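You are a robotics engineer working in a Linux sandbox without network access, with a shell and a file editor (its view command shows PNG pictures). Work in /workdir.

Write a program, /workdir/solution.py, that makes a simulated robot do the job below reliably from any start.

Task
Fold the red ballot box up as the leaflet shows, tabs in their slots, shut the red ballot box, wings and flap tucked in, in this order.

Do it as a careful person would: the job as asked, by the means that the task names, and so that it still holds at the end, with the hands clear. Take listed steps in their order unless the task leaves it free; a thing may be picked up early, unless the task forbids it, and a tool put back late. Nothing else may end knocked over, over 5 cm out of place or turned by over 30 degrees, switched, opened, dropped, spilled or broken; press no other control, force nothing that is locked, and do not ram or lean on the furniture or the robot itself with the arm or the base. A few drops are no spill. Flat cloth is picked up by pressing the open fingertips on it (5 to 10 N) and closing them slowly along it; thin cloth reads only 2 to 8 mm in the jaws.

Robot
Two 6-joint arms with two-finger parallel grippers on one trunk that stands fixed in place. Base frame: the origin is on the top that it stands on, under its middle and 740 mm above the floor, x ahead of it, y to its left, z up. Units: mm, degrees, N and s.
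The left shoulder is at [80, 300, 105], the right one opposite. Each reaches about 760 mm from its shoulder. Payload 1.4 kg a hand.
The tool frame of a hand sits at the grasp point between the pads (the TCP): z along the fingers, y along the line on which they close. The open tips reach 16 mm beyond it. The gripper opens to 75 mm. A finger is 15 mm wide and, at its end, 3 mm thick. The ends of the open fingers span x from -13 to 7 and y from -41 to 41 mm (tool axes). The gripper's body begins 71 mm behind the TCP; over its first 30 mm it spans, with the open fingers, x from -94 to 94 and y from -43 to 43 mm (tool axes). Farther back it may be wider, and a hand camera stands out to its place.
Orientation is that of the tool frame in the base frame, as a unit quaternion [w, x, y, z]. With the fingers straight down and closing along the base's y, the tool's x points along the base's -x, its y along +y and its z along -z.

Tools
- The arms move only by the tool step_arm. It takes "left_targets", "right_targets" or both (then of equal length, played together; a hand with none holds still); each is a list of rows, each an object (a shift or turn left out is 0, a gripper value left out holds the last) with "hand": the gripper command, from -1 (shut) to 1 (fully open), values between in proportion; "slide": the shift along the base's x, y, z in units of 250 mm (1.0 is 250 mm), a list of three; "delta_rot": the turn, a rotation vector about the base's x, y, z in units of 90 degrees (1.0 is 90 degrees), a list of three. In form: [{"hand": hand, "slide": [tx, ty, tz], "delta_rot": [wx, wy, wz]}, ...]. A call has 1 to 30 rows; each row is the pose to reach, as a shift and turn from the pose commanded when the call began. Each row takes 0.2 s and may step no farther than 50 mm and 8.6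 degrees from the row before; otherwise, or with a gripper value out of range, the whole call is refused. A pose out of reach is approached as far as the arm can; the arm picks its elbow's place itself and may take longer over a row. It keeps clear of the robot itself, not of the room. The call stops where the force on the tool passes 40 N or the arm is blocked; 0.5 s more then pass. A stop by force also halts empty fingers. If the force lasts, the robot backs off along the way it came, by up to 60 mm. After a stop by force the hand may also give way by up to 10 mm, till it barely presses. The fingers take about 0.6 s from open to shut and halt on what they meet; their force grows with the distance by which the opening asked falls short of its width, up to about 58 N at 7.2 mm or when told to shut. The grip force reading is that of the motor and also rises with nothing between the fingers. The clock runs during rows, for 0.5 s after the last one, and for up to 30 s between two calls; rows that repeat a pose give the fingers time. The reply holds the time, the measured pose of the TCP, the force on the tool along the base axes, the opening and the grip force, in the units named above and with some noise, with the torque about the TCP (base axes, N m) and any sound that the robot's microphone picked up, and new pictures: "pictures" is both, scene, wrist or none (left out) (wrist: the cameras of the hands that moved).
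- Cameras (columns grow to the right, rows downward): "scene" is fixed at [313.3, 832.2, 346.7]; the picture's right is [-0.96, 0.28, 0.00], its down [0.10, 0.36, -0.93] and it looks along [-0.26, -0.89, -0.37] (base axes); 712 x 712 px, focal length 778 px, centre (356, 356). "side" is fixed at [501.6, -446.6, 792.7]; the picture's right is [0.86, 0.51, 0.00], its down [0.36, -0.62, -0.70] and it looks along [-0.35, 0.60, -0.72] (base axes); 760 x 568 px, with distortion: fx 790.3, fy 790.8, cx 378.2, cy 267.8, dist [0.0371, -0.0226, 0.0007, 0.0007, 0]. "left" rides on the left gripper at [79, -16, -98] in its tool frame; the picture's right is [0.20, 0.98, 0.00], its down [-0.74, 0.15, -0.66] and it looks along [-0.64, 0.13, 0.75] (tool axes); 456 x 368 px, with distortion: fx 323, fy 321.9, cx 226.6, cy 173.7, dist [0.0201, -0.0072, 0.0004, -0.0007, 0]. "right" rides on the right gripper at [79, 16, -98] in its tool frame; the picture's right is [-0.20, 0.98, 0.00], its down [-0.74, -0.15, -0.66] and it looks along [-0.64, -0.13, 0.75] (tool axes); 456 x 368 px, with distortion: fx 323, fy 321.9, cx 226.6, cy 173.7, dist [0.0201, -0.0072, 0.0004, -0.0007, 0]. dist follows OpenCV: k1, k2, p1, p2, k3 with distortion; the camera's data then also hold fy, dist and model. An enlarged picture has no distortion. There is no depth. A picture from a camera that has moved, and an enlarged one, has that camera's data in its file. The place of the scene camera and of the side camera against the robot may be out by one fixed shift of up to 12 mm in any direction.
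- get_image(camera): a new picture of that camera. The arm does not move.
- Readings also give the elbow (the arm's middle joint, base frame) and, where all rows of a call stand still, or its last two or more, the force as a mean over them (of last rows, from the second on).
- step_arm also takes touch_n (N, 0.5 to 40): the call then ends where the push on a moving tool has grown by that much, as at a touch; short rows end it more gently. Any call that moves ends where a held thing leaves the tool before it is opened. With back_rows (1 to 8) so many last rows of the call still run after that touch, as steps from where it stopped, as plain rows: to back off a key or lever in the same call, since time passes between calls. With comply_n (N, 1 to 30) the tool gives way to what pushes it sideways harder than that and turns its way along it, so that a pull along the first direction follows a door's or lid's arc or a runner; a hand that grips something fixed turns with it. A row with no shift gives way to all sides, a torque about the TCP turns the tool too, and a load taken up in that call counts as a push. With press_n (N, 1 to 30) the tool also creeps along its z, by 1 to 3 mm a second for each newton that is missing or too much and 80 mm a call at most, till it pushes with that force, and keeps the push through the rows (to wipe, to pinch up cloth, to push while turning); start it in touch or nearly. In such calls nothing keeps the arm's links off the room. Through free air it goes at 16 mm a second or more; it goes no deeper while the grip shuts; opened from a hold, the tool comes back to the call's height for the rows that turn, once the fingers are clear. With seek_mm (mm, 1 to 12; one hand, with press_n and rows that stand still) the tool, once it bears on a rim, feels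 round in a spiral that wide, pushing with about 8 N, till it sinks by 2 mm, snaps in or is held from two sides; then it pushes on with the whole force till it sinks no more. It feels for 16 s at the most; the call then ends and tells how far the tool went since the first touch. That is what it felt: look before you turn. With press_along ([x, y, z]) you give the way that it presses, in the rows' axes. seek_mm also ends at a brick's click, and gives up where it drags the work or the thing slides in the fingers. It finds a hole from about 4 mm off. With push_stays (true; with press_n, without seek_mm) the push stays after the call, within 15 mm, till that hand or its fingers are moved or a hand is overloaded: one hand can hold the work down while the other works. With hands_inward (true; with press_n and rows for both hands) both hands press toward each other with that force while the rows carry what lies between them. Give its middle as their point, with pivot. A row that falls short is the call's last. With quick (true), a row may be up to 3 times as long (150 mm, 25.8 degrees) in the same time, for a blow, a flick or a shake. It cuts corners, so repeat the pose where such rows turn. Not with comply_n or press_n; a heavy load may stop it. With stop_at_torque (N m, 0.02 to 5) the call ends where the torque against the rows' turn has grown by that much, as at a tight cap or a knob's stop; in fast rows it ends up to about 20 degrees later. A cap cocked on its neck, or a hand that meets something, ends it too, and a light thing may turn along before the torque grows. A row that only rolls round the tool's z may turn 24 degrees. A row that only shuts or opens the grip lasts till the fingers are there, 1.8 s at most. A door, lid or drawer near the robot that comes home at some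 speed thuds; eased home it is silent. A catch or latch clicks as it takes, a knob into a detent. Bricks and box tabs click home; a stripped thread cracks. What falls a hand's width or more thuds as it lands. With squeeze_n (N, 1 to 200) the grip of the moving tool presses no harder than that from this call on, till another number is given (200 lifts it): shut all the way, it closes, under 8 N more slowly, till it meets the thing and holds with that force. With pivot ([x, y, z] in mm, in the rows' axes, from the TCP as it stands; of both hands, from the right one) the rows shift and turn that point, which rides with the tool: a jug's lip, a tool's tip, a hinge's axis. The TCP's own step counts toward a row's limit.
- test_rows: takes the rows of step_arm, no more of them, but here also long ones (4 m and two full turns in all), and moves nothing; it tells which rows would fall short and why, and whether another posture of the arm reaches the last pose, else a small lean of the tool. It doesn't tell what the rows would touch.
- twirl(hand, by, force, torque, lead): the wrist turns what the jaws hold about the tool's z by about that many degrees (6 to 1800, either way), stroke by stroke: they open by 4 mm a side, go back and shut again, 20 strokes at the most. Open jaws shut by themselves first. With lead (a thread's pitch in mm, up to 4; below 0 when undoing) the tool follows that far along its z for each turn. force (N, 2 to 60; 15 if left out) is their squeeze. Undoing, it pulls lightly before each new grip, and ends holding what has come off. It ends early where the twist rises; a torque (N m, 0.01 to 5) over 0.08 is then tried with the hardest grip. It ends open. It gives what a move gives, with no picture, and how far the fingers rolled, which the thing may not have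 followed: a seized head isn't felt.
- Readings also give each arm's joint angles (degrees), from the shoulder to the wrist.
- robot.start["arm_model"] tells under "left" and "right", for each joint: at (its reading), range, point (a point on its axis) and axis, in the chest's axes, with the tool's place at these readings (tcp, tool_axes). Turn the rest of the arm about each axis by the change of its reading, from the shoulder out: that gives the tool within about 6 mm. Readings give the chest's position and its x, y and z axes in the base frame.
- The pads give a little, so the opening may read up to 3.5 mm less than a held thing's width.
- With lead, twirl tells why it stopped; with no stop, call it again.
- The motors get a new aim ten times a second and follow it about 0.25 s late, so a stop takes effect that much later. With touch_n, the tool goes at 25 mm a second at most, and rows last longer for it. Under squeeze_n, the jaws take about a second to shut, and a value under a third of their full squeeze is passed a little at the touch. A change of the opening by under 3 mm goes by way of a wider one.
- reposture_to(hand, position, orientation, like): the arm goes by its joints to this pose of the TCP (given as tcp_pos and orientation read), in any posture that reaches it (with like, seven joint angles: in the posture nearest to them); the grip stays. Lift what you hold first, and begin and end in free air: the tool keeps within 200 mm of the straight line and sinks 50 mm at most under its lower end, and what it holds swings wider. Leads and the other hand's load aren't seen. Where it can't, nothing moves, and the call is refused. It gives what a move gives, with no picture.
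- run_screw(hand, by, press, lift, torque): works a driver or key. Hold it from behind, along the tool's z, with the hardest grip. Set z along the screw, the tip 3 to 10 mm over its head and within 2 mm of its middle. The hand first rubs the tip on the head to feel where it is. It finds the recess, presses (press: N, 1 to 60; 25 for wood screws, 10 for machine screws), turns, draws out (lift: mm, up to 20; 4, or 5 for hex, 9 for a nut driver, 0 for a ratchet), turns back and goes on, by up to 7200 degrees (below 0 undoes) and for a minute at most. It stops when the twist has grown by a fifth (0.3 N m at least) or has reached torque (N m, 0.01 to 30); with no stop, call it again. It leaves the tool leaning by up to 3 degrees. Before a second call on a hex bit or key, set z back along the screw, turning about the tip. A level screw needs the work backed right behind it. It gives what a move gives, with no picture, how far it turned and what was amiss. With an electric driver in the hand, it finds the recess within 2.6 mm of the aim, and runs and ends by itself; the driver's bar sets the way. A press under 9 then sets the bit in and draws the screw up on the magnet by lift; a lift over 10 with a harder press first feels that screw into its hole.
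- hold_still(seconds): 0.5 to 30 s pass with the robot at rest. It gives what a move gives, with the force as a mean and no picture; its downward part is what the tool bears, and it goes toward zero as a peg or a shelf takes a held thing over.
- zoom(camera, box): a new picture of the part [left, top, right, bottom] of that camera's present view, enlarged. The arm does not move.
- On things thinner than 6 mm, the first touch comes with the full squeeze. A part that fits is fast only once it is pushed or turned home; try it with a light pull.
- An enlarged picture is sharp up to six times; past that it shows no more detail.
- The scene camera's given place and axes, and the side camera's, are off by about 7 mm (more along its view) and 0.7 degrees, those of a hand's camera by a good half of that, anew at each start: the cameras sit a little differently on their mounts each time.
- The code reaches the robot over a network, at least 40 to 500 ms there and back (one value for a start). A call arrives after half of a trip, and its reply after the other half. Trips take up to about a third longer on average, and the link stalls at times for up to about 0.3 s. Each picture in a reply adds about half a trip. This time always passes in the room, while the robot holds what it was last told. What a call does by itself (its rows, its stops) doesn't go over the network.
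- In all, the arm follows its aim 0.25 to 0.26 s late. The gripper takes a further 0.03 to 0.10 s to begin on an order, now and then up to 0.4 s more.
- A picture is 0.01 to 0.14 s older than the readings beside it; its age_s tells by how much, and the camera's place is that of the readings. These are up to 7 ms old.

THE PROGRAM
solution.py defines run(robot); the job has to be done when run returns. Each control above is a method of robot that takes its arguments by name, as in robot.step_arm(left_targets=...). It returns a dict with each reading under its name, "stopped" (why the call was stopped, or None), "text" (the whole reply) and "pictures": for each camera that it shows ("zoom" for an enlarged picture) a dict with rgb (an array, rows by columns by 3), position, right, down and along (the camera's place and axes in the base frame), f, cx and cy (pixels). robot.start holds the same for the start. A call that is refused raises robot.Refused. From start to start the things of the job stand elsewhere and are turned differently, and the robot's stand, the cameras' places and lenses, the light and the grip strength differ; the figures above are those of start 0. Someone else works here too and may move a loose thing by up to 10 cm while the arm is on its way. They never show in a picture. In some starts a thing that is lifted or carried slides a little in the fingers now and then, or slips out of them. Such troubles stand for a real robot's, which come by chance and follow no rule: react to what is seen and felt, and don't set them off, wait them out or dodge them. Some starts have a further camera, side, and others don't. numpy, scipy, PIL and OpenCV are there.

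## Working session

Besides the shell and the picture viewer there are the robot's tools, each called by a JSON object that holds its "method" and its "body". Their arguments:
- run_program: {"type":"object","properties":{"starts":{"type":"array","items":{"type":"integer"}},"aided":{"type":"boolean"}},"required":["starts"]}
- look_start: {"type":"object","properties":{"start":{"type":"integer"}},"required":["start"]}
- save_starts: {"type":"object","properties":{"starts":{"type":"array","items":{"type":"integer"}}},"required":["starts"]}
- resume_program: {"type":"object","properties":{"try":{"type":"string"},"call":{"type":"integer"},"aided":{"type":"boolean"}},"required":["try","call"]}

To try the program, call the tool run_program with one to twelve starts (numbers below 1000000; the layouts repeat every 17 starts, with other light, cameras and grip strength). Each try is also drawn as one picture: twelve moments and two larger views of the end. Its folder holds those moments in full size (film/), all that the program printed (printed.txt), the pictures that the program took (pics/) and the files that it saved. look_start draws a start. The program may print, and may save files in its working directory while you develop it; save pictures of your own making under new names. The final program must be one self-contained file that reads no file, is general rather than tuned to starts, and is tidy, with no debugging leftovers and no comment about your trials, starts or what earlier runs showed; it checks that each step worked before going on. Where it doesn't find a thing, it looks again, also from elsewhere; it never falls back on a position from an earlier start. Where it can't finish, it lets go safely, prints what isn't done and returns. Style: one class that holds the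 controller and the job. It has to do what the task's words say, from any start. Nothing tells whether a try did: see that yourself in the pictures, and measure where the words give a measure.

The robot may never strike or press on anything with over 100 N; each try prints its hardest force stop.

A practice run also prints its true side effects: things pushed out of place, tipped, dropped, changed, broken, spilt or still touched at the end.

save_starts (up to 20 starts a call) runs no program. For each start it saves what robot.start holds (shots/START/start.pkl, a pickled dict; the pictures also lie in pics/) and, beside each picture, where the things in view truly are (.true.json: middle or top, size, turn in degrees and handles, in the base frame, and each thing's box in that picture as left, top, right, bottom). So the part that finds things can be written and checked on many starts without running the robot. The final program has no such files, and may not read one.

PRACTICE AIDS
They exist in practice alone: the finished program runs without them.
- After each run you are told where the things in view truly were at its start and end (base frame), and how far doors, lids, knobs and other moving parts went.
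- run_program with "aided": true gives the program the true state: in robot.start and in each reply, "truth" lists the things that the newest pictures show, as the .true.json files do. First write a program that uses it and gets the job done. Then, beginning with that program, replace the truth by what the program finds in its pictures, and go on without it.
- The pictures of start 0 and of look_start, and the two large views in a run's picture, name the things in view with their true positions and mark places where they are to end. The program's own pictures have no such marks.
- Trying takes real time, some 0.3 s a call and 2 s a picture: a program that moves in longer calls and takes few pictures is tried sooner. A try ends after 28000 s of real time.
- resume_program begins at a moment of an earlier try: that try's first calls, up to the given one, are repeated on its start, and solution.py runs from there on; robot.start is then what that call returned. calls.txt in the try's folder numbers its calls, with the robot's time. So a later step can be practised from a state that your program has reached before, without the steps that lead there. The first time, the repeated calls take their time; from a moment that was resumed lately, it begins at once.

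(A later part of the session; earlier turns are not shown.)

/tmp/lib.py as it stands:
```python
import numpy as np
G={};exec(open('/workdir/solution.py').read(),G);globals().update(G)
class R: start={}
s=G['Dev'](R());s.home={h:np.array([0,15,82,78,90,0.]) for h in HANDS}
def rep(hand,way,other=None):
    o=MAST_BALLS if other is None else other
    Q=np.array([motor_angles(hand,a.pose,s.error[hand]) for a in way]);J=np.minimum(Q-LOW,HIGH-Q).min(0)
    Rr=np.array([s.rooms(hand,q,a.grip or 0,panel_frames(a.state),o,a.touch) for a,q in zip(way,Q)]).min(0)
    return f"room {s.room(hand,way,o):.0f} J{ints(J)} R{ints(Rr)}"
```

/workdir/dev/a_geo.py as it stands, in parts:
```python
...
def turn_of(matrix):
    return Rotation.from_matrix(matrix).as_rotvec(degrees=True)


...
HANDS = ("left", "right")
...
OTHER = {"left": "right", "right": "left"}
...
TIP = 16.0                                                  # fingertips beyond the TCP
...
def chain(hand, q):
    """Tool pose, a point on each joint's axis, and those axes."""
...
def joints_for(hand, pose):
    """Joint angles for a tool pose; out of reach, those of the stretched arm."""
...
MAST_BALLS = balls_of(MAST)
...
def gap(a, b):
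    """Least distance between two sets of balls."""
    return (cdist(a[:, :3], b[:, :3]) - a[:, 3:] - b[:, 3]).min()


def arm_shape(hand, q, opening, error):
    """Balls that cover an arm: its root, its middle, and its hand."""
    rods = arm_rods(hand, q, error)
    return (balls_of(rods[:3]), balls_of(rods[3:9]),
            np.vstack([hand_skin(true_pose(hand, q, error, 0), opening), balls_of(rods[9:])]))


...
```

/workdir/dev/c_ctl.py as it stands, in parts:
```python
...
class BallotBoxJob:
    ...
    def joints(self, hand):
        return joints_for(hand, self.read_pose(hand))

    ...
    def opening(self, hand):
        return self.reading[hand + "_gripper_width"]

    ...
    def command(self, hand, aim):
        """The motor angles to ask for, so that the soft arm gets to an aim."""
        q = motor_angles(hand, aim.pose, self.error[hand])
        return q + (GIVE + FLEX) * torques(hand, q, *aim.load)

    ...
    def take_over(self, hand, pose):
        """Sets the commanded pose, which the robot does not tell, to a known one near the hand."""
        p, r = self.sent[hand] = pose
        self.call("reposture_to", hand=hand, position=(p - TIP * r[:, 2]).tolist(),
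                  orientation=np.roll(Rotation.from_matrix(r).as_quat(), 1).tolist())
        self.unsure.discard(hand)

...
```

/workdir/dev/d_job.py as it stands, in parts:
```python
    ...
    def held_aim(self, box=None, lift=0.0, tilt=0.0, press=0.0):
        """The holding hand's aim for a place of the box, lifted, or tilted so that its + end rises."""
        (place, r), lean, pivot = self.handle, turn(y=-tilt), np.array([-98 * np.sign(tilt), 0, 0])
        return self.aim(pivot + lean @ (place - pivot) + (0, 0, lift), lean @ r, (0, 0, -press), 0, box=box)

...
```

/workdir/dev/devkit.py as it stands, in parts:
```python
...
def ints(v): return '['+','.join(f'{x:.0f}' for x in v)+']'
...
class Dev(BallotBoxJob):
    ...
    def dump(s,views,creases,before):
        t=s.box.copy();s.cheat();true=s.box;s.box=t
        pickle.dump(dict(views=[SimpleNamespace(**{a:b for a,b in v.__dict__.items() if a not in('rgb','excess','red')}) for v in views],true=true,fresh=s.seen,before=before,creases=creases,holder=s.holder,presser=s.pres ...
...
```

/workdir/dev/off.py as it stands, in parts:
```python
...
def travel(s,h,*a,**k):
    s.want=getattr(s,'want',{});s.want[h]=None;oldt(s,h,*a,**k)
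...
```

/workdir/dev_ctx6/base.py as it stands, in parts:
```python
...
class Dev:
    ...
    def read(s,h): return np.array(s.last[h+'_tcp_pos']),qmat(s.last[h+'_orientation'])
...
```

{"method": "run_program", "body": {"starts": [0,3,10,14,9], "aided": true}}

```text
start 0: the program ran to its end; ended at 77 s after 43 calls; force stops 0; side effects: none; picture: runs/055_start0/film.png
truly, at the start (base frame, mm): red ballot box middle [216.0, 196.0, 2.0], turned 118.0 degrees; red ballot box front wall middle [293.0, 237.0, 2.0], turned to 0.0 degrees (shut 90.0, open 0.0); red ballot box right front ear middle [236.0, 342.0, 2.0], turned to -0.0 degrees (shut 90.0, open 0.0); red ballot box left front ear middle [349.0, 131.0, 2.0], turned to -0.0 degrees (shut 90.0, open 0.0); red ballot box right outer wall middle [154.0, 310.0, 2.0], turned to -0.0 degrees (shut 90.0, open 0.0); red ballot box left outer wall middle [277.0, 81.0, 2.0], turned to -0.0 degrees (shut 90.0, open 0.0); red ballot box right wall top middle [138.0, 341.0, 2.0], turned to 0.0 degrees (shut 90.0, open 0.0); red ballot box left wall top middle [293.0, 50.0, 2.0], turned to 0.0 degrees (shut 90.0, open 0.0); red ballot box right inner wall middle [122.0, 371.0, 2.0], turned to 0.0 degrees (shut 90.0, open 0.0); red ballot box left inner wall middle [310.0, 20.0, 2.0], turned to 0.0 degrees (shut 90.0, open 0.0); red ballot box back wall middle [138.0, 154.0, 2.0], turned to -0.0 degrees (shut 90.0, open 0.0); red ballot box right back ear middle [83.0, 260.0, 2.0], turned to -0.0 degrees (shut 90.0, open 0.0); red ballot box left back ear middle [196.0, 49.0, 2.0], turned to 0.0 degrees (shut 90.0, open 0.0); red ballot box lid middle [61.0, 113.0, 2.0], turned to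 -0.0 degrees (shut 90.0, open 0.0); red ballot box right lid wing middle [10.0, 210.0, 2.0], turned to 0.0 degrees (shut 90.0, open 0.0); red ballot box left lid wing middle [114.0, 16.0, 2.0], turned to 0.0 degrees (shut 90.0, open 0.0)
truly, at the end (base frame, mm): red ballot box middle [216.0, 196.0, 2.0], turned 118.0 degrees; red ballot box left back ear middle [196.0, 49.0, 2.0], turned to 0.0 degrees (shut 90.0, open 0.0); red ballot box left outer wall middle [277.0, 81.0, 2.0], turned to -0.0 degrees (shut 90.0, open 0.0); red ballot box left wall top middle [293.0, 50.0, 2.0], turned to 0.0 degrees (shut 90.0, open 0.0); red ballot box left lid wing middle [114.0, 16.0, 2.0], turned to 0.0 degrees (shut 90.0, open 0.0); red ballot box left inner wall middle [310.0, 20.0, 2.0], turned to 0.0 degrees (shut 90.0, open 0.0); red ballot box back wall middle [138.0, 154.0, 2.0], turned to -0.0 degrees (shut 90.0, open 0.0); red ballot box lid middle [61.0, 113.0, 2.0], turned to -0.0 degrees (shut 90.0, open 0.0); red ballot box front wall middle [293.0, 237.0, 2.0], turned to 0.0 degrees (shut 90.0, open 0.0); red ballot box left front ear middle [349.0, 131.0, 2.0], turned to -0.0 degrees (shut 90.0, open 0.0); red ballot box right front ear middle [236.0, 342.0, 2.0], turned to -0.0 degrees (shut 90.0, open 0.0); red ballot box tuck flap middle [-11.0, 74.0, 2.0], turned to -0.0 degrees (shut 90.0, open 0.0); red ballot box right back ear middle [83.0, 260.0, 2.0], turned to -0.0 degrees (shut 90.0, open 0.0); red ballot box right lid wing middle [10.0, 210.0, 2.0], turned to 0.0 degrees (shut 90.0, open 0.0); red ballot box right outer wall middle [154.0, 310.0, 2.0], turned to -0.0 degrees (shut 90.0, open 0.0); red ballot box right wall top middle [138.0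, 341.0, 2.0], turned to 0.0 degrees (shut 90.0, open 0.0)
truly, parts that move: red ballot box front wall turns from 90 (shut) to 0 (open) degrees: 0 at the start, 0 to 0 on the way, 0 at the end; red ballot box right front ear turns from 90 (shut) to 0 (open) degrees: -0 at the start, -0 to -0 on the way, -0 at the end; red ballot box left front ear turns from 90 (shut) to 0 (open) degrees: -0 at the start, -0 to -0 on the way, -0 at the end; red ballot box right outer wall turns from 90 (shut) to 0 (open) degrees: -0 at the start, -0 to -0 on the way, -0 at the end; red ballot box left outer wall turns from 90 (shut) to 0 (open) degrees: -0 at the start, -0 to -0 on the way, -0 at the end; red ballot box right wall top turns from 90 (shut) to 0 (open) degrees: 0 at the start, 0 to 0 on the way, 0 at the end; red ballot box left wall top turns from 90 (shut) to 0 (open) degrees: 0 at the start, 0 to 0 on the way, 0 at the end; red ballot box right inner wall turns from 90 (shut) to 0 (open) degrees: 0 at the start, 0 to 0 on the way, 0 at the end
found 1.1003696918487549 [216. 208.   0. 120.]
UNFINISHED the right hand has no room to work t 76.7 real 84
.
.
.
.
.
.
.
.
.
.
.
.
.
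.
.
.
.
.
.
.
.
.
.
.
.
.
.
.
.
.
.
.
.
.
.
.
.
.
.
.
.
.
.
.
.
.
.
.
.
.
.
.
.
.
.
.
.
.
.
.
.
.
.
.
.
.
.
.
.
.

start 3: the program ran to its end; ended at 225 s after 108 calls; force stops 0; side effects: none; picture: runs/055_start3/film.png
truly, at the start (base frame, mm): red ballot box middle [138.0, 46.0, 2.0], turned 86.0 degrees; red ballot box right front ear middle [233.0, 159.0, 2.0], turned to -0.0 degrees (shut 90.0, open 0.0); red ballot box right inner wall middle [152.0, 244.0, 2.0], turned to 0.0 degrees (shut 90.0, open 0.0); red ballot box right wall top middle [150.0, 210.0, 2.0], turned to 0.0 degrees (shut 90.0, open 0.0); red ballot box right outer wall middle [147.0, 175.0, 2.0], turned to -0.0 degrees (shut 90.0, open 0.0); red ballot box left front ear middle [216.0, -80.0, 2.0], turned to -0.0 degrees (shut 90.0, open 0.0); red ballot box front wall middle [226.0, 40.0, 2.0], turned to 0.0 degrees (shut 90.0, open 0.0); red ballot box left inner wall middle [124.0, -153.0, 2.0], turned to 0.0 degrees (shut 90.0, open 0.0); red ballot box left wall top middle [127.0, -119.0, 2.0], turned to 0.0 degrees (shut 90.0, open 0.0); red ballot box left outer wall middle [129.0, -84.0, 2.0], turned to -0.0 degrees (shut 90.0, open 0.0); red ballot box right back ear middle [60.0, 171.0, 2.0], turned to -0.0 degrees (shut 90.0, open 0.0); red ballot box left back ear middle [43.0, -68.0, 2.0], turned to 0.0 degrees (shut 90.0, open 0.0); red ballot box back wall middle [50.0, 52.0, 2.0], turned to -0.0 degrees (shut 90.0, open 0.0)
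truly, at the end (base frame, mm): red ballot box middle [223.0, 37.0, 2.0], turned 74.0 degrees; red ballot box back wall middle [138.0, 61.0, 2.0], turned to -0.0 degrees (shut 90.0, open 0.0); red ballot box right back ear middle [173.0, 176.0, 2.0], turned to 0.2 degrees (shut 90.0, open 0.0); red ballot box right outer wall middle [259.0, 162.0, 2.0], turned to 0.1 degrees (shut 90.0, open 0.0); red ballot box front wall middle [307.0, 13.0, 2.0], turned to 0.3 degrees (shut 90.0, open 0.0); red ballot box lid middle [55.0, 86.0, 2.0], turned to -0.0 degrees (shut 90.0, open 0.0); red ballot box left back ear middle [106.0, -54.0, 2.0], turned to 0.5 degrees (shut 90.0, open 0.0); red ballot box left outer wall middle [187.0, -88.0, 2.0], turned to 0.2 degrees (shut 90.0, open 0.0); red ballot box right wall top middle [269.0, 195.0, 2.0], turned to -0.0 degrees (shut 90.0, open 0.0); red ballot box right lid wing middle [86.0, 192.0, 2.0], turned to 0.1 degrees (shut 90.0, open 0.0); red ballot box right front ear middle [339.0, 128.0, 2.0], turned to 0.4 degrees (shut 90.0, open 0.0); red ballot box left lid wing middle [24.0, -20.0, 2.0], turned to 0.3 degrees (shut 90.0, open 0.0); red ballot box left wall top middle [177.0, -121.0, 2.0], turned to -0.1 degrees (shut 90.0, open 0.0); red ballot box right inner wall middle [278.0, 228.0, 2.0], turned to -0.0 degrees (shut 90.0, open 0.0); red ballot box left front ear middle [273.0, -102.0, 2.0], turned to 0.5 degrees (shut 90.0, open 0.0); red ballot box tuck flap middle [-24.0, 108.0, 2.0], turned to 0.0 degrees (shut 90.0, open 0.0)
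truly, parts that move: red ballot box right front ear turns from 90 (shut) to 0 (open) degrees: -0 at the start, -0 to 0.4 on the way, 0.4 at the end; red ballot box right inner wall turns from 90 (shut) to 0 (open) degrees: 0 at the start, 0 to 0 on the way, -0 at the end; red ballot box right wall top turns from 90 (shut) to 0 (open) degrees: 0 at the start, 0 to 0 on the way, -0 at the end; red ballot box right outer wall turns from 90 (shut) to 0 (open) degrees: -0 at the start, -0 to 0.2 on the way, 0.1 at the end; red ballot box left front ear turns from 90 (shut) to 0 (open) degrees: -0 at the start, -0 to 0.5 on the way, 0.5 at the end; red ballot box front wall turns from 90 (shut) to 0 (open) degrees: 0 at the start, 0 to 0.3 on the way, 0.3 at the end; red ballot box left inner wall turns from 90 (shut) to 0 (open) degrees: 0 at the start, -0.1 to 0 on the way, -0.1 at the end; red ballot box left wall top turns from 90 (shut) to 0 (open) degrees: 0 at the start, -0.1 to 0 on the way, -0.1 at the end
found 0.9627982378005981 [152.  60.   0.  87.]
share [0.83, 0.96, 0.95, 0.83, 0.92, 1.0, 0.74, 0.81, 0.92, 0.89, 1.0, 0.96, 0.87, 0.87, 0.52, 0.54, 0.85, 0.66, 0.81, 0.94, 0.92, 0.95] apex [ 2.  -1.7 -0.   0.4  0.   0.6 -0.  -0.1 -0.2  0.1  0.3  1.4]
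[144.3  46.7   0.   86.2] {'left': array([10. ,  3.4, -0.5, -0. , -1.4,  0.1, -0.8,  0.2,  0.4,  0.5, -1.9,  2.9, -7.2, -1.7, -0.5, -0.2, -0.2, -0.4]), 'right': array([-6.3,  1.1,  1.5, -0.6, -0.8, -0. , -0.1, -0.4, -0.4, -3.5, -0. ,  2.4, -1.4, -6.8,  4.9,  0. , -0. ,  0.1]), 'scene': array([-0.8, -6.9, -0.5, -0.5,  0.6, -0.2]), 'side': array([ -2.1,   3.4, -11. ,   0.1,  -0.7,  -0.3])}
gauge [6.5 0.1 0. ] 0.26079072021030925
STEP the front wall is not raised ['front'] t 101.4 real 101
look#67  [138,46,2] 86/0 
STEP the blank does not lie at the table's edge () t 133.7 real 129
look#79  [175,36,2] 80/0 
STEP the blank does not lie at the table's edge () t 162.8 real 163
look#89  [211,39,2] 75/0 
STEP the blank does not lie at the table's edge () t 184.4 real 192
look#99  [222,37,2] 74/0 
STEP the blank does not lie at the table's edge () t 204.8 real 217
TEXT 104 ['left hand out of reach, approached as far as the arm can: row 5 (row 5: the arm would meet the other arm; short by 4.0 mm and 0.0 degrees)']
Trouble: a pose was out of reach.
TEXT 106 ['left hand out of reach, approached as far as the arm can: row 1 (row 1: the arm would meet the other arm; short by 11.0 mm and 0.0 degrees)']
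Trouble: a pose was out of reach.
TEXT 108 ['left hand out of reach, approached as far as the arm can: row 1 (row 1: the arm would meet the other arm; short by 12.0 mm and 0.0 degrees)']
UNFINISHED a pose was out of reach t 224.4 real 234
.
.
.
.
.
.
.
.
.
.
.
.
.
.
.
.
.
.
.
.
.
.
.
.
.
.
.
.
.
.
.
.
.
.
.
.
.
.
.
.
.
.
.
.
.
.
.
.
.
.
.
.
.
.
.
.
.
.
.
.
.
.
.
.
.
.
.
.
.
.

start 10: the program ran to its end; ended at 38 s after 22 calls; force stops 0; side effects: none; picture: runs/055_start10/film.png
truly, at the start (base frame, mm): red ballot box middle [173.0, -49.0, 2.0], turned 54.0 degrees; red ballot box right inner wall middle [292.0, 111.0, 2.0], turned to 0.0 degrees (shut 90.0, open 0.0); red ballot box left front ear middle [172.0, -197.0, 2.0], turned to -0.0 degrees (shut 90.0, open 0.0); red ballot box front wall middle [244.0, -102.0, 2.0], turned to 0.0 degrees (shut 90.0, open 0.0); red ballot box right wall top middle [271.0, 83.0, 2.0], turned to 0.0 degrees (shut 90.0, open 0.0); red ballot box right outer wall middle [251.0, 55.0, 2.0], turned to -0.0 degrees (shut 90.0, open 0.0); red ballot box right back ear middle [175.0, 99.0, 2.0], turned to -0.0 degrees (shut 90.0, open 0.0); red ballot box left outer wall middle [96.0, -154.0, 2.0], turned to -0.0 degrees (shut 90.0, open 0.0); red ballot box right lid wing middle [98.0, 143.0, 2.0], turned to 0.0 degrees (shut 90.0, open 0.0); red ballot box left wall top middle [76.0, -182.0, 2.0], turned to 0.0 degrees (shut 90.0, open 0.0); red ballot box left inner wall middle [55.0, -210.0, 2.0], turned to 0.0 degrees (shut 90.0, open 0.0); red ballot box back wall middle [103.0, 3.0, 2.0], turned to -0.0 degrees (shut 90.0, open 0.0); red ballot box left back ear middle [33.0, -94.0, 2.0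], turned to 0.0 degrees (shut 90.0, open 0.0)
truly, at the end (base frame, mm): red ballot box middle [173.0, -49.0, 2.0], turned 54.0 degrees; red ballot box back wall middle [103.0, 3.0, 2.0], turned to -0.0 degrees (shut 90.0, open 0.0); red ballot box right back ear middle [175.0, 99.0, 2.0], turned to -0.0 degrees (shut 90.0, open 0.0); red ballot box lid middle [33.0, 55.0, 2.0], turned to -0.0 degrees (shut 90.0, open 0.0); red ballot box right lid wing middle [98.0, 143.0, 2.0], turned to 0.0 degrees (shut 90.0, open 0.0); red ballot box right outer wall middle [251.0, 55.0, 2.0], turned to -0.0 degrees (shut 90.0, open 0.0); red ballot box left back ear middle [33.0, -94.0, 2.0], turned to 0.0 degrees (shut 90.0, open 0.0); red ballot box right wall top middle [271.0, 83.0, 2.0], turned to 0.0 degrees (shut 90.0, open 0.0); red ballot box left lid wing middle [-33.0, -34.0, 2.0], turned to 0.0 degrees (shut 90.0, open 0.0); red ballot box front wall middle [244.0, -102.0, 2.0], turned to 0.0 degrees (shut 90.0, open 0.0); red ballot box tuck flap middle [-33.0, 103.0, 2.0], turned to -0.0 degrees (shut 90.0, open 0.0); red ballot box left outer wall middle [96.0, -154.0, 2.0], turned to -0.0 degrees (shut 90.0, open 0.0); red ballot box right inner wall middle [292.0, 111.0, 2.0], turned to 0.0 degrees (shut 90.0, open 0.0); red ballot box right front ear middle [314.0, -4.0, 2.0], turned to -0.0 degrees (shut 90.0, open 0.0); red ballot box left wall top middle [76.0, -182.0, 2.0], turned to 0.0 degrees (shut 90.0, open 0.0); red ballot box left front ear middle [172.0, -197.0, 2.0], turned to -0.0 degrees (shut 90.0, open 0.0)
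truly, parts that move: red ballot box right inner wall turns from 90 (shut) to 0 (open) degrees: 0 at the start, 0 to 0 on the way, 0 at the end; red ballot box left front ear turns from 90 (shut) to 0 (open) degrees: -0 at the start, -0 to -0 on the way, -0 at the end; red ballot box front wall turns from 90 (shut) to 0 (open) degrees: 0 at the start, 0 to 0 on the way, 0 at the end; red ballot box right wall top turns from 90 (shut) to 0 (open) degrees: 0 at the start, 0 to 0 on the way, 0 at the end; red ballot box right outer wall turns from 90 (shut) to 0 (open) degrees: -0 at the start, -0 to -0 on the way, -0 at the end; red ballot box right back ear turns from 90 (shut) to 0 (open) degrees: -0 at the start, -0 to -0 on the way, -0 at the end; red ballot box left outer wall turns from 90 (shut) to 0 (open) degrees: -0 at the start, -0 to -0 on the way, -0 at the end; red ballot box right lid wing turns from 90 (shut) to 0 (open) degrees: 0 at the start, 0 to 0 on the way, 0 at the end
found 0.8369576930999756 [172. -56.   0.  54.]
UNFINISHED the left hand has no room to work t 37.5 real 44
.
.
.
.
.
.
.
.
.
.
.
.
.
.
.
.
.
.
.
.
.
.
.
.
.
.
.
.
.
.
.
.
.
.
.
.
.
.
.
.
.
.
.
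.
.
.
.
.
.
.
.
.
.
.
.
.
.
.
.
.
.
.
.
.
.
.
.
.
.
.

start 14: the program ran to its end; ended at 224 s after 109 calls; force stops 0; side effects: none; picture: runs/055_start14/film.png
truly, at the start (base frame, mm): red ballot box middle [164.0, 55.0, 2.0], turned 109.0 degrees; red ballot box right front ear middle [207.0, 197.0, 2.0], turned to -0.0 degrees (shut 90.0, open 0.0); red ballot box left inner wall middle [229.0, -133.0, 2.0], turned to 0.0 degrees (shut 90.0, open 0.0); red ballot box front wall middle [247.0, 84.0, 2.0], turned to 0.0 degrees (shut 90.0, open 0.0); red ballot box left wall top middle [218.0, -101.0, 2.0], turned to 0.0 degrees (shut 90.0, open 0.0); red ballot box left front ear middle [285.0, -30.0, 2.0], turned to -0.0 degrees (shut 90.0, open 0.0); red ballot box left outer wall middle [206.0, -68.0, 2.0], turned to -0.0 degrees (shut 90.0, open 0.0); red ballot box right wall top middle [110.0, 211.0, 2.0], turned to 0.0 degrees (shut 90.0, open 0.0); red ballot box right outer wall middle [122.0, 178.0, 2.0], turned to -0.0 degrees (shut 90.0, open 0.0); red ballot box right inner wall middle [99.0, 243.0, 2.0], turned to 0.0 degrees (shut 90.0, open 0.0); red ballot box left back ear middle [121.0, -87.0, 2.0], turned to 0.0 degrees (shut 90.0, open 0.0); red ballot box right back ear middle [43.0, 140.0, 2.0], turned to -0.0 degrees (shut 90.0, open 0.0); red ballot box left lid wing middle [35.0, -106.0, 2.0], turned to 0.0 degrees (shut 90.0, open 0.0); red ballot box back wall middle [81.0, 26.0, 2.0], turned to -0.0 degrees (shut 90.0, open 0.0)
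truly, at the end (base frame, mm): red ballot box middle [216.0, 34.0, 2.0], turned 116.0 degrees; red ballot box right outer wall middle [160.0, 151.0, 2.0], turned to 0.3 degrees (shut 90.0, open 0.0); red ballot box right wall top middle [145.0, 182.0, 2.0], turned to -0.1 degrees (shut 90.0, open 0.0); red ballot box right front ear middle [242.0, 180.0, 2.0], turned to 0.0 degrees (shut 90.0, open 0.0); red ballot box right inner wall middle [130.0, 213.0, 2.0], turned to -0.1 degrees (shut 90.0, open 0.0); red ballot box right back ear middle [86.0, 104.0, 2.0], turned to 0.1 degrees (shut 90.0, open 0.0); red ballot box front wall middle [295.0, 72.0, 2.0], turned to 0.2 degrees (shut 90.0, open 0.0); red ballot box left back ear middle [190.0, -112.0, 2.0], turned to 0.2 degrees (shut 90.0, open 0.0); red ballot box back wall middle [137.0, -4.0, 2.0], turned to 0.0 degrees (shut 90.0, open 0.0); red ballot box left lid wing middle [107.0, -141.0, 2.0], turned to 0.0 degrees (shut 90.0, open 0.0); red ballot box left outer wall middle [273.0, -83.0, 2.0], turned to 0.2 degrees (shut 90.0, open 0.0); red ballot box left wall top middle [288.0, -115.0, 2.0], turned to 0.0 degrees (shut 90.0, open 0.0); red ballot box right lid wing middle [11.0, 57.0, 2.0], turned to 0.0 degrees (shut 90.0, open 0.0); red ballot box lid middle [59.0, -42.0, 2.0], turned to -0.0 degrees (shut 90.0, open 0.0); red ballot box left inner wall middle [303.0, -146.0, 2.0], turned to -0.0 degrees (shut 90.0, open 0.0); red ballot box tuck flap middle [-15.0, -78.0, 2.0], turned to 0.0 degrees (shut 90.0, open 0.0)
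truly, parts that move: red ballot box right front ear turns from 90 (shut) to 0 (open) degrees: -0 at the start, -0 to -0 on the way, 0 at the end; red ballot box left inner wall turns from 90 (shut) to 0 (open) degrees: 0 at the start, 0 to 0 on the way, -0 at the end; red ballot box front wall turns from 90 (shut) to 0 (open) degrees: 0 at the start, 0 to 0.2 on the way, 0.2 at the end; red ballot box left wall top turns from 90 (shut) to 0 (open) degrees: 0 at the start, 0 to 0 on the way, 0 at the end; red ballot box left front ear turns from 90 (shut) to 0 (open) degrees: -0 at the start, -0 to 0.4 on the way, 0.4 at the end; red ballot box left outer wall turns from 90 (shut) to 0 (open) degrees: -0 at the start, -0 to 0.3 on the way, 0.2 at the end; red ballot box right wall top turns from 90 (shut) to 0 (open) degrees: 0 at the start, -0.1 to 0 on the way, -0.1 at the end; red ballot box right outer wall turns from 90 (shut) to 0 (open) degrees: -0 at the start, -0 to 0.3 on the way, 0.3 at the end
found 1.0159012079238892 [176.  60.   0. 108.]
 plan right [9,186,19,144,79,49] z [-0,-41,-91] x [0,-91,41] q [89,10,118,45,111,-115] 0.0s
share [0.88, 0.97, 0.98, 0.92, 0.77, 0.99, 0.85, 1.0, 0.88, 0.72, 0.95, 0.92, 0.6, 0.58, 0.88, 0.92, 0.85, 0.89, 0.96, 0.86, 1.0, 0.99] apex [ 2.3 -0.1 -1.8 -0.4  0.2  0.9 -0.8  0.8 -1.  -1.4  0.1  1.2]
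[170.4  53.5   0.  109.2] {'left': array([ 7.1,  1.9, -3.3, -0.1, -0.5,  0. , -0.2, -0.5, -0.8,  0.5, -1.1,  2.2, -5.8,  2.6,  0.8,  0.4, -0.3, -0.5]), 'right': array([ -0.4,   1. ,   5.5,  -0.3,  -0.7,   0. ,   0.2,  -0.4,   1. ,  -3.3,   1.6,   2.8, -11.1,  -2.2,   8.1,   0.2,   0.5,   0.3]), 'scene': array([-4.3, -6.5,  2.8,  0. ,  0.9,  0.2]), 'side': array([-0.9,  4.3,  0.2, -0.3, -0.6,  0. ])}
gauge [ 6.6 -2.2  0. ] 0.23614963608450523
STEP the front wall is not raised ['front'] t 103.4 real 109
look#67  [164,55,2] 109/0 
STEP the blank does not lie at the table's edge () t 135.6 real 139
look#78  [206,36,2] 114/0 
STEP the blank does not lie at the table's edge () t 158.1 real 166
look#88  [216,34,2] 116/0 
TEXT 89 ['right hand out of reach, approached as far as the arm can: row 22 (row 22: the arm would meet the other arm; short by 18.0 mm and 4.0 degrees)']
Trouble: a pose was out of reach.
look#95  [216,34,2] 116/0 
STEP the front wall is not raised ['front'] t 193.3 real 211
TEXT 96 ['right hand out of reach, approached as far as the arm can: row 24 (row 24: the arm would meet the other arm; short by 16.0 mm and 4.0 degrees)']
Trouble: a pose was out of reach.
look#102  [216,34,2] 116/0 
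STEP the front wall is not raised ['front'] t 207.8 real 231
TEXT 103 ['right hand out of reach, approached as far as the arm can: row 24 (row 24: the arm would meet the other arm; short by 11.0 mm and 3.0 degrees)']
Trouble: a pose was out of reach.
look#109  [216,34,2] 116/0 
UNFINISHED the front wall is not raised t 222.7 real 248
.
.
.
.
.
.
.
.
.
.
.
.
.
.
.
.
.
.
.
.
.
.
.
.
.
.
.
.
.
.
.
.
.
.
.
.
.
.
.
.
.
.
.
.
.
.
.
.
.
.
.
.
.
.
.
.
.
.
.
.
.
.
.
.
.
.
.
.
.
.

start 9: the program ran to its end; ended at 482 s after 295 calls; force stops 0; side effects: none; picture: runs/055_start9/film.png
truly, at the start (base frame, mm): red ballot box middle [214.0, 124.0, 2.0], turned 72.0 degrees; red ballot box right front ear middle [333.0, 212.0, 2.0], turned to -0.0 degrees (shut 90.0, open 0.0); red ballot box right inner wall middle [275.0, 314.0, 2.0], turned to 0.0 degrees (shut 90.0, open 0.0); red ballot box right wall top middle [264.0, 281.0, 2.0], turned to 0.0 degrees (shut 90.0, open 0.0); red ballot box right outer wall middle [254.0, 248.0, 2.0], turned to -0.0 degrees (shut 90.0, open 0.0); red ballot box front wall middle [298.0, 97.0, 2.0], turned to 0.0 degrees (shut 90.0, open 0.0); red ballot box right back ear middle [168.0, 265.0, 2.0], turned to -0.0 degrees (shut 90.0, open 0.0); red ballot box back wall middle [130.0, 151.0, 2.0], turned to -0.0 degrees (shut 90.0, open 0.0); red ballot box left front ear middle [260.0, -16.0, 2.0], turned to -0.0 degrees (shut 90.0, open 0.0); red ballot box right lid wing middle [81.0, 283.0, 2.0], turned to 0.0 degrees (shut 90.0, open 0.0); red ballot box left inner wall middle [153.0, -65.0, 2.0], turned to 0.0 degrees (shut 90.0, open 0.0); red ballot box left wall top middle [164.0, -33.0, 2.0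], turned to 0.0 degrees (shut 90.0, open 0.0); red ballot box lid middle [47.0, 178.0, 2.0], turned to -0.0 degrees (shut 90.0, open 0.0); red ballot box left outer wall middle [174.0, 0.0, 2.0], turned to -0.0 degrees (shut 90.0, open 0.0); red ballot box left back ear middle [95.0, 36.0, 2.0], turned to 0.0 degrees (shut 90.0, open 0.0)
truly, at the end (base frame, mm): red ballot box middle [245.0, -31.0, 2.0], turned -107.0 degrees; red ballot box right lid wing middle [308.0, -166.0, 111.0], turned to -1.0 degrees (shut 90.0, open 0.0); red ballot box tuck flap middle [371.0, -70.0, 187.0], turned to 0.5 degrees (shut 90.0, open 0.0); red ballot box left front ear middle [233.0, 73.0, 38.0], turned to 86.8 degrees (shut 90.0, open 0.0); red ballot box left lid wing middle [373.0, 45.0, 112.0], turned to 0.9 degrees (shut 90.0, open 0.0); red ballot box lid middle [341.0, -61.0, 112.0], turned to -2.8 degrees (shut 90.0, open 0.0); red ballot box right back ear middle [276.0, -166.0, 29.0], turned to -7.1 degrees (shut 90.0, open 0.0); red ballot box right front ear middle [146.0, -126.0, 30.0], turned to -1.0 degrees (shut 90.0, open 0.0); red ballot box left back ear middle [314.0, 46.0, 39.0], turned to 91.2 degrees (shut 90.0, open 0.0); red ballot box right wall top middle [196.0, -189.0, 2.0], turned to -0.1 degrees (shut 90.0, open 0.0); red ballot box right outer wall middle [207.0, -155.0, 2.0], turned to 0.2 degrees (shut 90.0, open 0.0); red ballot box right inner wall middle [186.0, -221.0, 2.0], turned to -0.1 degrees (shut 90.0, open 0.0); red ballot box left outer wall middle [283.0, 93.0, 2.0], turned to 0.3 degrees (shut 90.0, open 0.0); red ballot box left wall top middle [294.0, 126.0, 2.0], turned to 0.8 degrees (shut 90.0, open 0.0); red ballot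 box front wall middle [182.0, -11.0, 31.0], turned to 71.7 degrees (shut 90.0, open 0.0); red ballot box left inner wall middle [304.0, 159.0, 3.0], turned to 0.9 degrees (shut 90.0, open 0.0)
truly, parts that move: red ballot box right front ear turns from 90 (shut) to 0 (open) degrees: -0 at the start, -1.2 to 0.5 on the way, -1 at the end; red ballot box right inner wall turns from 90 (shut) to 0 (open) degrees: 0 at the start, -0.1 to 0 on the way, -0.1 at the end; red ballot box right wall top turns from 90 (shut) to 0 (open) degrees: 0 at the start, -0.1 to 0 on the way, -0.1 at the end; red ballot box right outer wall turns from 90 (shut) to 0 (open) degrees: -0 at the start, -0.1 to 1.8 on the way, 0.2 at the end; red ballot box front wall turns from 90 (shut) to 0 (open) degrees: 0 at the start, 0 to 134.2 on the way, 71.7 at the end; red ballot box right back ear turns from 90 (shut) to 0 (open) degrees: -0 at the start, -22.6 to 0.1 on the way, -7.1 at the end; red ballot box back wall turns from 90 (shut) to 0 (open) degrees: -0 at the start, -0.3 to 144.9 on the way, 69.7 at the end; red ballot box left front ear turns from 90 (shut) to 0 (open) degrees: -0 at the start, -0.1 to 162.2 on the way, 86.8 at the end
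,-73,2] -55/0 F=72 B=74 L=-3 be+=-7 be-=-7
  off[0,0,0]#171 R[44,-69,26]f[-0,-0,0]g44 [226,-73,2] -55/0 
TEXT 175 ["right hand out of reach, approached as far as the arm can: row 2 (row 2: the arm would meet the robot's body; short by 4.0 mm and 1.0 degrees)"]
Trouble: a pose was out of reach.
look#185  [245,-31,2] -107/0 
STEP the front ear is not folded in ['front ear-'] t 309.8 real 394
  off[-0,-1,-2]#188 R[42,-69,25]f[-0,-1,1]g44 [245,-31,2] -107/0 
look#197 R[40,-57,25]f[0,-0,3]g2 [243,-28,2] -109/0 B=73 L=-3 be+=-7 be-=-7
  off[2,8,1]#207 L[-60,-33,21]f[0,3,0]g0 [245,-30,2] -110/0 B=73 L=-3 be+=-7 fe-=162 be-=-7
look#213 R[40,-58,25]f[0,0,5]g2 [245,-30,2] -110/0 B=73 L=-3 be+=-7 fe-=87 be-=-7
STEP the back ear is not folded in ['back ear-'] t 343.8 real 467
  off[2,-5,-1]#223 L[-60,47,25]f[-0,0,0]g0 [242,-28,2] -109/0 B=67 L=-3 be+=-7 fe-=87 be-=168
look#230 R[40,-57,25]f[-0,0,5]g2 [242,-28,2] -109/0 B=67 L=-3 be+=-7 fe-=87 be-=91
STEP a side wall is not raised ['outer-'] t 374.7 real 550
TEXT 232 ["right hand out of reach, approached as far as the arm can: row 1 (row 1: the arm would meet the robot's body; short by 18.0 mm and 7.0 degrees)"]
Trouble: a pose was out of reach.
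LIMIT 234 left [-11,33,87,93,45,-47]
look#244  [244,-30,2] -107/0 F=72 B=68 L=-3 be+=-7 fe-=87 be-=91
STEP a side wall is not raised ['outer-'] t 401.9 real 600
  off[0,-1,-2]#247 R[42,-69,24]f[-0,-1,-0]g44 [244,-30,2] -107/0 
look#256 R[41,-57,25]f[-1,-1,2]g2 [243,-29,2] -109/0 B=68 L=-3 be+=-7 fe-=87 be-=91
TEXT 258 ["right hand out of reach, approached as far as the arm can: row 1 (row 1: the arm would meet the robot's body; short by 17.0 mm and 7.0 degrees)"]
Trouble: a pose was out of reach.
LIMIT 260 left [-11,34,85,94,45,-47]
look#270  [245,-32,2] -107/0 F=72 B=69 L=-3 be+=-7 fe-=87 be-=91
STEP a side wall is not raised ['outer-'] t 442.1 real 660
  off[1,0,-2]#273 R[43,-69,22]f[-1,0,-0]g44 [245,-32,2] -107/0 
look#281 R[40,-57,26]f[2,-1,3]g2 [243,-28,2] -109/0 B=69 L=-3 be+=-7 fe-=87 be-=91
TEXT 283 ["right hand out of reach, approached as far as the arm can: row 1 (row 1: the arm would meet the robot's body; short by 13.0 mm and 6.0 degrees)"]
Trouble: a pose was out of reach.
LIMIT 285 left [-11,34,86,94,45,-47]
look#295  [245,-31,2] -107/0 F=72 B=70 L=-3 be+=-7 fe-=87 be-=91
UNFINISHED a side wall is not raised t 481.0 real 725
.
.
.
.
.
.
.
.
.
.
.
.
.
.
.
.
.
.
.
.
.
.
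.
.
.
.
.
.
.
.
.
.
.
.
.
.
.
.
.
.
.
.
.
.
.
.
.
.
.
.
.
.
.
.
.
.
.
.
.
.
.
.
.
.
.
.
.
.
.
.
```

```bash
cd /workdir; ls runs/055_start9 runs/055_start14 | grep ck_ | tr '\n' ' '; grep -v '^\.$' runs/055_start9/printed.txt | cut -c1-220 | head -32; ./mk 055_start9 230; cat > /tmp/r5.py <<'E'
exec(open('/tmp/lib.py').read())
Z=np.zeros(18)
def both(h,q,g):
    o=[]
    for e in(s.error[h],Z):
        root,mid,tool=arm_shape(h,q,g,e);D=cdist(tool[:,:3],root[:,:3])-tool[:,3:]-root[:,3];i,j=np.unravel_index(D.argmin(),D.shape);o.append((round(D.min()),int(i),len(tool),int(j),len(root)))
    return ints(q),o
print('now',both('right',joints_for('right',s.sent['right']),0))
for t in(0,-2,-4,-8): print(t,both('right',s.command('right',s.held_aim(tilt=t)),0))
E
python3 /tmp/r5.py
```

```text
ck_049.pkl ck_067.pkl ck_078.pkl ck_095.pkl ck_102.pkl ck_cal.pkl ck_048.pkl ck_066.pkl ck_100.pkl ck_149.pkl ck_185.pkl ck_213.pkl ck_230.pkl ck_244.pkl ck_270.pkl ck_cal.pkl found 1.0033061504364014 [212. 116.   0.  72.]
share [0.83, 0.83, 0.95, 0.74, 0.83, 0.99, 0.6, 0.98, 0.99, 0.84, 0.96, 0.99, 0.87, 0.76, 0.98, 0.51, 0.96, 0.89, 0.93, 0.77, 0.73, 0.75] apex [ 0.3 -0.8  0.1 -0.3 -0.2  1.   0.  -1.5  0.7 -0.   0.9  0.6]
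[211.  125.5   0.   72.3] {'left': array([-2.5,  2.1, -1.4, -0.3, -1.1, -0. ,  0.3,  0.5, -0.1, -0.3,  1. ,  3.5, -0.2,  0.2,  6.2, -0.1,  0.3, -0.1]), 'right': array([ 2. ,  4.9, -6.8, -0.1, -1. ,  0. ,  0.1, -0.4, -0.8
gauge [-2.8  1.2  0. ] 0.0760718581722557
STEP the front wall is not raised ['front'] t 86.5 real 99
look#66  [214,124,2] 72/0 
STEP the blank does not lie at the table's edge () t 113.9 real 126
look#77  [262,55,2] 60/0 
  off[1,13,18]#92 R[47,-25,36]f[2,-4,0]g0 [262,55,2] 60/0 F=134
look#100  [262,55,2] 60/0 F=72
STEP the back wall is not raised ['back', 'front'] t 175.7 real 203
  off[0,0,0]#102 R[1,-68,22]f[2,-1,-0]g43 [262,55,2] 60/0 
look#112 R[-2,-54,21]f[-0,0,1]g2 [209,-100,2] -16/0 
  off[-1,-0,-1]#116 L[52,274,4]f[0,1,-0]g0 [203,-98,29] -16/11 o-=3 t-=6 i-=2
  off[-2,5,-16]#129 L[55,31,96]f[1,1,2]g0 [207,-105,2] -16/0 F=71 B=102 L=5
  off[-4,-8,-20]#139 L[52,15,28]f[-6,17,15]g0 [207,-105,2] -15/0 F=55 B=145 L=-16 be+=-23 w+=-5 be-=-23
look#149  [207,-105,2] -15/0 F=56 B=80 L=-3 be+=-7 be-=-7
STEP the front ear is not folded in ['front ear-'] t 258.7 real 334
  off[-0,-2,-3]#152 R[-1,-79,24]f[-0,0,0]g44 [207,-105,2] -15/0 
look#162 R[-4,-56,29]f[2,-2,7]g2 [226,-73,2] -55/0 B=74 L=-3 be+=-7 be-=-7
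look#169  [226,-73,2] -55/0 F=72 B=74 L=-3 be+=-7 be-=-7
  off[0,0,0]#171 R[44,-69,26]f[-0,-0,0]g44 [226,-73,2] -55/0 
TEXT 175 ["right hand out of reach, approached as far as the arm can: row 2 (row 2: the arm would meet the robot's body; short by 4.0 mm and 1.0 degrees)"]
Trouble: a pose was out of reach.
look#185  [245,-31,2] -107/0 
STEP the front ear is not folded in ['front ear-'] t 309.8 real 394
  off[-0,-1,-2]#188 R[42,-69,25]f[-0,-1,1]g44 [245,-31,2] -107/0 
look#197 R[40,-57,25]f[0,-0,3]g2 [243,-28,2] -109/0 B=73 L=-3 be+=-7 be-=-7
  off[2,8,1]#207 L[-60,-33,21]f[0,3,0]g0 [245,-30,2] -110/0 B=73 L=-3 be+=-7 fe-=162 be-=-7
look#213 R[40,-58,25]f[0,0,5]g2 [245,-30,2] -110/0 B=73 L=-3 be+=-7 fe-=87 be-=-7
STEP the back ear is not folded in ['back ear-'] t 343.8 real 467
  off[2,-5,-1]#223 L[-60,47,25]f[-0,0,0]g0 [242,-28,2] -109/0 B=67 L=-3 be+=-7 fe-=87 be-=168
/workdir/runs/055_start9/ck_230.pkl call 230
now ('[63,-23,150,20,85,-1]', [(31, 290, 291, 5, 14), (33, 290, 291, 5, 14)])
0 ('[63,-24,148,16,85,-1]', [(49, 290, 291, 5, 14), (51, 290, 291, 5, 14)])
-2 ('[63,-26,150,15,84,-1]', [(47, 290, 291, 5, 14), (49, 290, 291, 5, 14)])
-4 ('[63,-28,152,13,84,-1]', [(46, 290, 291, 5, 14), (48, 290, 291, 5, 14)])
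-8 ('[62,-33,155,10,83,-1]', [(45, 290, 291, 5, 14), (47, 290, 291, 5, 14)])
```

```bash
cd /workdir; cp dev/exp.py dev/exp_full.py; cat > dev/exp.py <<'E'
def run(robot):
    s=Dev(robot);R=np.random.default_rng(1);Z=np.zeros(18);out=[]
    s.box[:2]=2000
    for h in HANDS: s.take_over(h,(s.sent[h][0]+[-20,0,10],s.sent[h][1]))
    for h in HANDS: s.travel(h,s.home[h])
    def test(h,Q,g,kind):
        p0,r0=s.sent[h]
        rows=[{"slide":((p-TIP*r[:,2]-p0+TIP*r0[:,2])/250).tolist(),"delta_rot":(turn_of(r@r0.T)/90).tolist(),"hand":g/37.5-1} for p,r in(chain(h,q)[0] for q in Q)]
        try: t=robot.test_rows(**{h+'_targets':rows})['text']
        except Exception as e: t='EXC'+str(e)
        out.append((kind,h,np.array(Q),g,s.joints(OTHER[h]),s.opening(OTHER[h]),t))
    for k in range(260):
        h=HANDS[k%2];g=(0,75,44)[k%3]
        q=np.array([R.uniform(10,65),R.uniform(-45,25),0,R.uniform(-25,70),R.uniform(35,145),R.uniform(-112,112)])
        if k%4<3: Q=[q+[0,0,j,0,0,0] for j in np.r_[90,110,120:174:2]]
        else: q[2]=R.uniform(115,150);q[3]=0;Q=[q*[1,1,0,1,1,1]+[0,0,90,0,0,0]]+[q+[0,0,0,j,0,0] for j in range(-10,88,4)]
        test(h,Q,g,'self')
    for oq,og in(([63,-20,145,20,85,0],0),([50,25,95,55,90,40],75),([45,15,100,30,55,-50],0),([70,-20,110,70,105,-95],75),([0,15,82,78,90,0],0)):
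        s.travel('right',np.array(oq,float),og,hold=3);o=np.vstack(arm_shape('right',s.joints('right'),og,Z));n=0
        while n<55:
            g=(0,75)[n%2];q=np.array([0,R.uniform(-25,50),R.uniform(50,130),R.uniform(-10,80),R.uniform(40,140),R.uniform(-112,112)])
            root,mid,tool=arm_shape('left',q,g,Z)
            if gap(tool,root)<40 or tool[:,2].min()<0: continue
            for j in range(10,125,4):
                a=np.vstack(arm_shape('left',q+[j,0,0,0,0,0],g,Z));d=gap(a,o),gap(a,MAST_BALLS)
                if min(d)<25: break
            if min(d)>=25 or (d[1]<d[0] and oq[0]): continue
            n+=1;test('left',[q]+[q+[j+t,0,0,0,0,0] for t in np.r_[-25,-14:13]],g,'other')
    pickle.dump(out,open('tests.pkl','wb'));print(len(out),time.time()-s.t0,out[0][-1][:900])
E
./mk
```

```text
(no output)
```

{"method": "run_program", "body": {"starts": [11], "aided": true}}

```text
start 11: the program ran to its end; ended at 250 s after 544 calls; force stops 0; side effects: none; picture: runs/056_start11/film.png
truly, at the start (base frame, mm): red ballot box middle [186.0, 17.0, 2.0], turned 80.0 degrees; red ballot box right inner wall middle [223.0, 212.0, 2.0], turned to 0.0 degrees (shut 90.0, open 0.0); red ballot box right front ear middle [293.0, 119.0, 2.0], turned to -0.0 degrees (shut 90.0, open 0.0); red ballot box right wall top middle [216.0, 179.0, 2.0], turned to 0.0 degrees (shut 90.0, open 0.0); red ballot box left front ear middle [250.0, -117.0, 2.0], turned to -0.0 degrees (shut 90.0, open 0.0); red ballot box right outer wall middle [210.0, 144.0, 2.0], turned to -0.0 degrees (shut 90.0, open 0.0); red ballot box left inner wall middle [150.0, -179.0, 2.0], turned to 0.0 degrees (shut 90.0, open 0.0); red ballot box left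 wall top middle [157.0, -146.0, 2.0], turned to 0.0 degrees (shut 90.0, open 0.0); red ballot box left outer wall middle [163.0, -111.0, 2.0], turned to -0.0 degrees (shut 90.0, open 0.0); red ballot box right back ear middle [123.0, 150.0, 2.0], turned to -0.0 degrees (shut 90.0, open 0.0); red ballot box front wall middle [273.0, 1.0, 2.0], turned to 0.0 degrees (shut 90.0, open 0.0); red ballot box left back ear middle [80.0, -86.0, 2.0], turned to 0.0 degrees (shut 90.0, open 0.0); red ballot box right lid wing middle [34.0, 157.0, 2.0], turned to 0.0 degrees (shut 90.0, open 0.0); red ballot box back wall middle [100.0, 32.0, 2.0], turned to -0.0 degrees (shut 90.0, open 0.0)
truly, at the end (base frame, mm): red ballot box middle [186.0, 17.0, 2.0], turned 80.0 degrees; red ballot box right inner wall middle [223.0, 212.0, 2.0], turned to 0.0 degrees (shut 90.0, open 0.0); red ballot box right front ear middle [293.0, 119.0, 2.0], turned to -0.0 degrees (shut 90.0, open 0.0); red ballot box right wall top middle [216.0, 179.0, 2.0], turned to 0.0 degrees (shut 90.0, open 0.0); red ballot box left front ear middle [250.0, -117.0, 2.0], turned to -0.0 degrees (shut 90.0, open 0.0); red ballot box right outer wall middle [210.0, 144.0, 2.0], turned to -0.0 degrees (shut 90.0, open 0.0); red ballot box left inner wall middle [150.0, -179.0, 2.0], turned to 0.0 degrees (shut 90.0, open 0.0); red ballot box left wall top middle [157.0, -146.0, 2.0], turned to 0.0 degrees (shut 90.0, open 0.0); red ballot box left outer wall middle [163.0, -111.0, 2.0], turned to -0.0 degrees (shut 90.0, open 0.0); red ballot box right back ear middle [123.0, 150.0, 2.0], turned to -0.0 degrees (shut 90.0, open 0.0); red ballot box front wall middle [273.0, 1.0, 2.0], turned to 0.0 degrees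 (shut 90.0, open 0.0); red ballot box left back ear middle [80.0, -86.0, 2.0], turned to 0.0 degrees (shut 90.0, open 0.0); red ballot box right lid wing middle [34.0, 157.0, 2.0], turned to 0.0 degrees (shut 90.0, open 0.0); red ballot box back wall middle [100.0, 32.0, 2.0], turned to -0.0 degrees (shut 90.0, open 0.0)
truly, parts that move: red ballot box right inner wall turns from 90 (shut) to 0 (open) degrees: 0 at the start, 0 to 0 on the way, 0 at the end; red ballot box right front ear turns from 90 (shut) to 0 (open) degrees: -0 at the start, -0 to -0 on the way, -0 at the end; red ballot box right wall top turns from 90 (shut) to 0 (open) degrees: 0 at the start, 0 to 0 on the way, 0 at the end; red ballot box left front ear turns from 90 (shut) to 0 (open) degrees: -0 at the start, -0 to -0 on the way, -0 at the end; red ballot box right outer wall turns from 90 (shut) to 0 (open) degrees: -0 at the start, -0 to -0 on the way, -0 at the end; red ballot box left inner wall turns from 90 (shut) to 0 (open) degrees: 0 at the start, 0 to 0 on the way, 0 at the end; red ballot box left wall top turns from 90 (shut) to 0 (open) degrees: 0 at the start, 0 to 0 on the way, 0 at the end; red ballot box left outer wall turns from 90 (shut) to 0 (open) degrees: -0 at the start, -0 to -0 on the way, -0 at the end
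535 290.806027173996 every row is in reach
```

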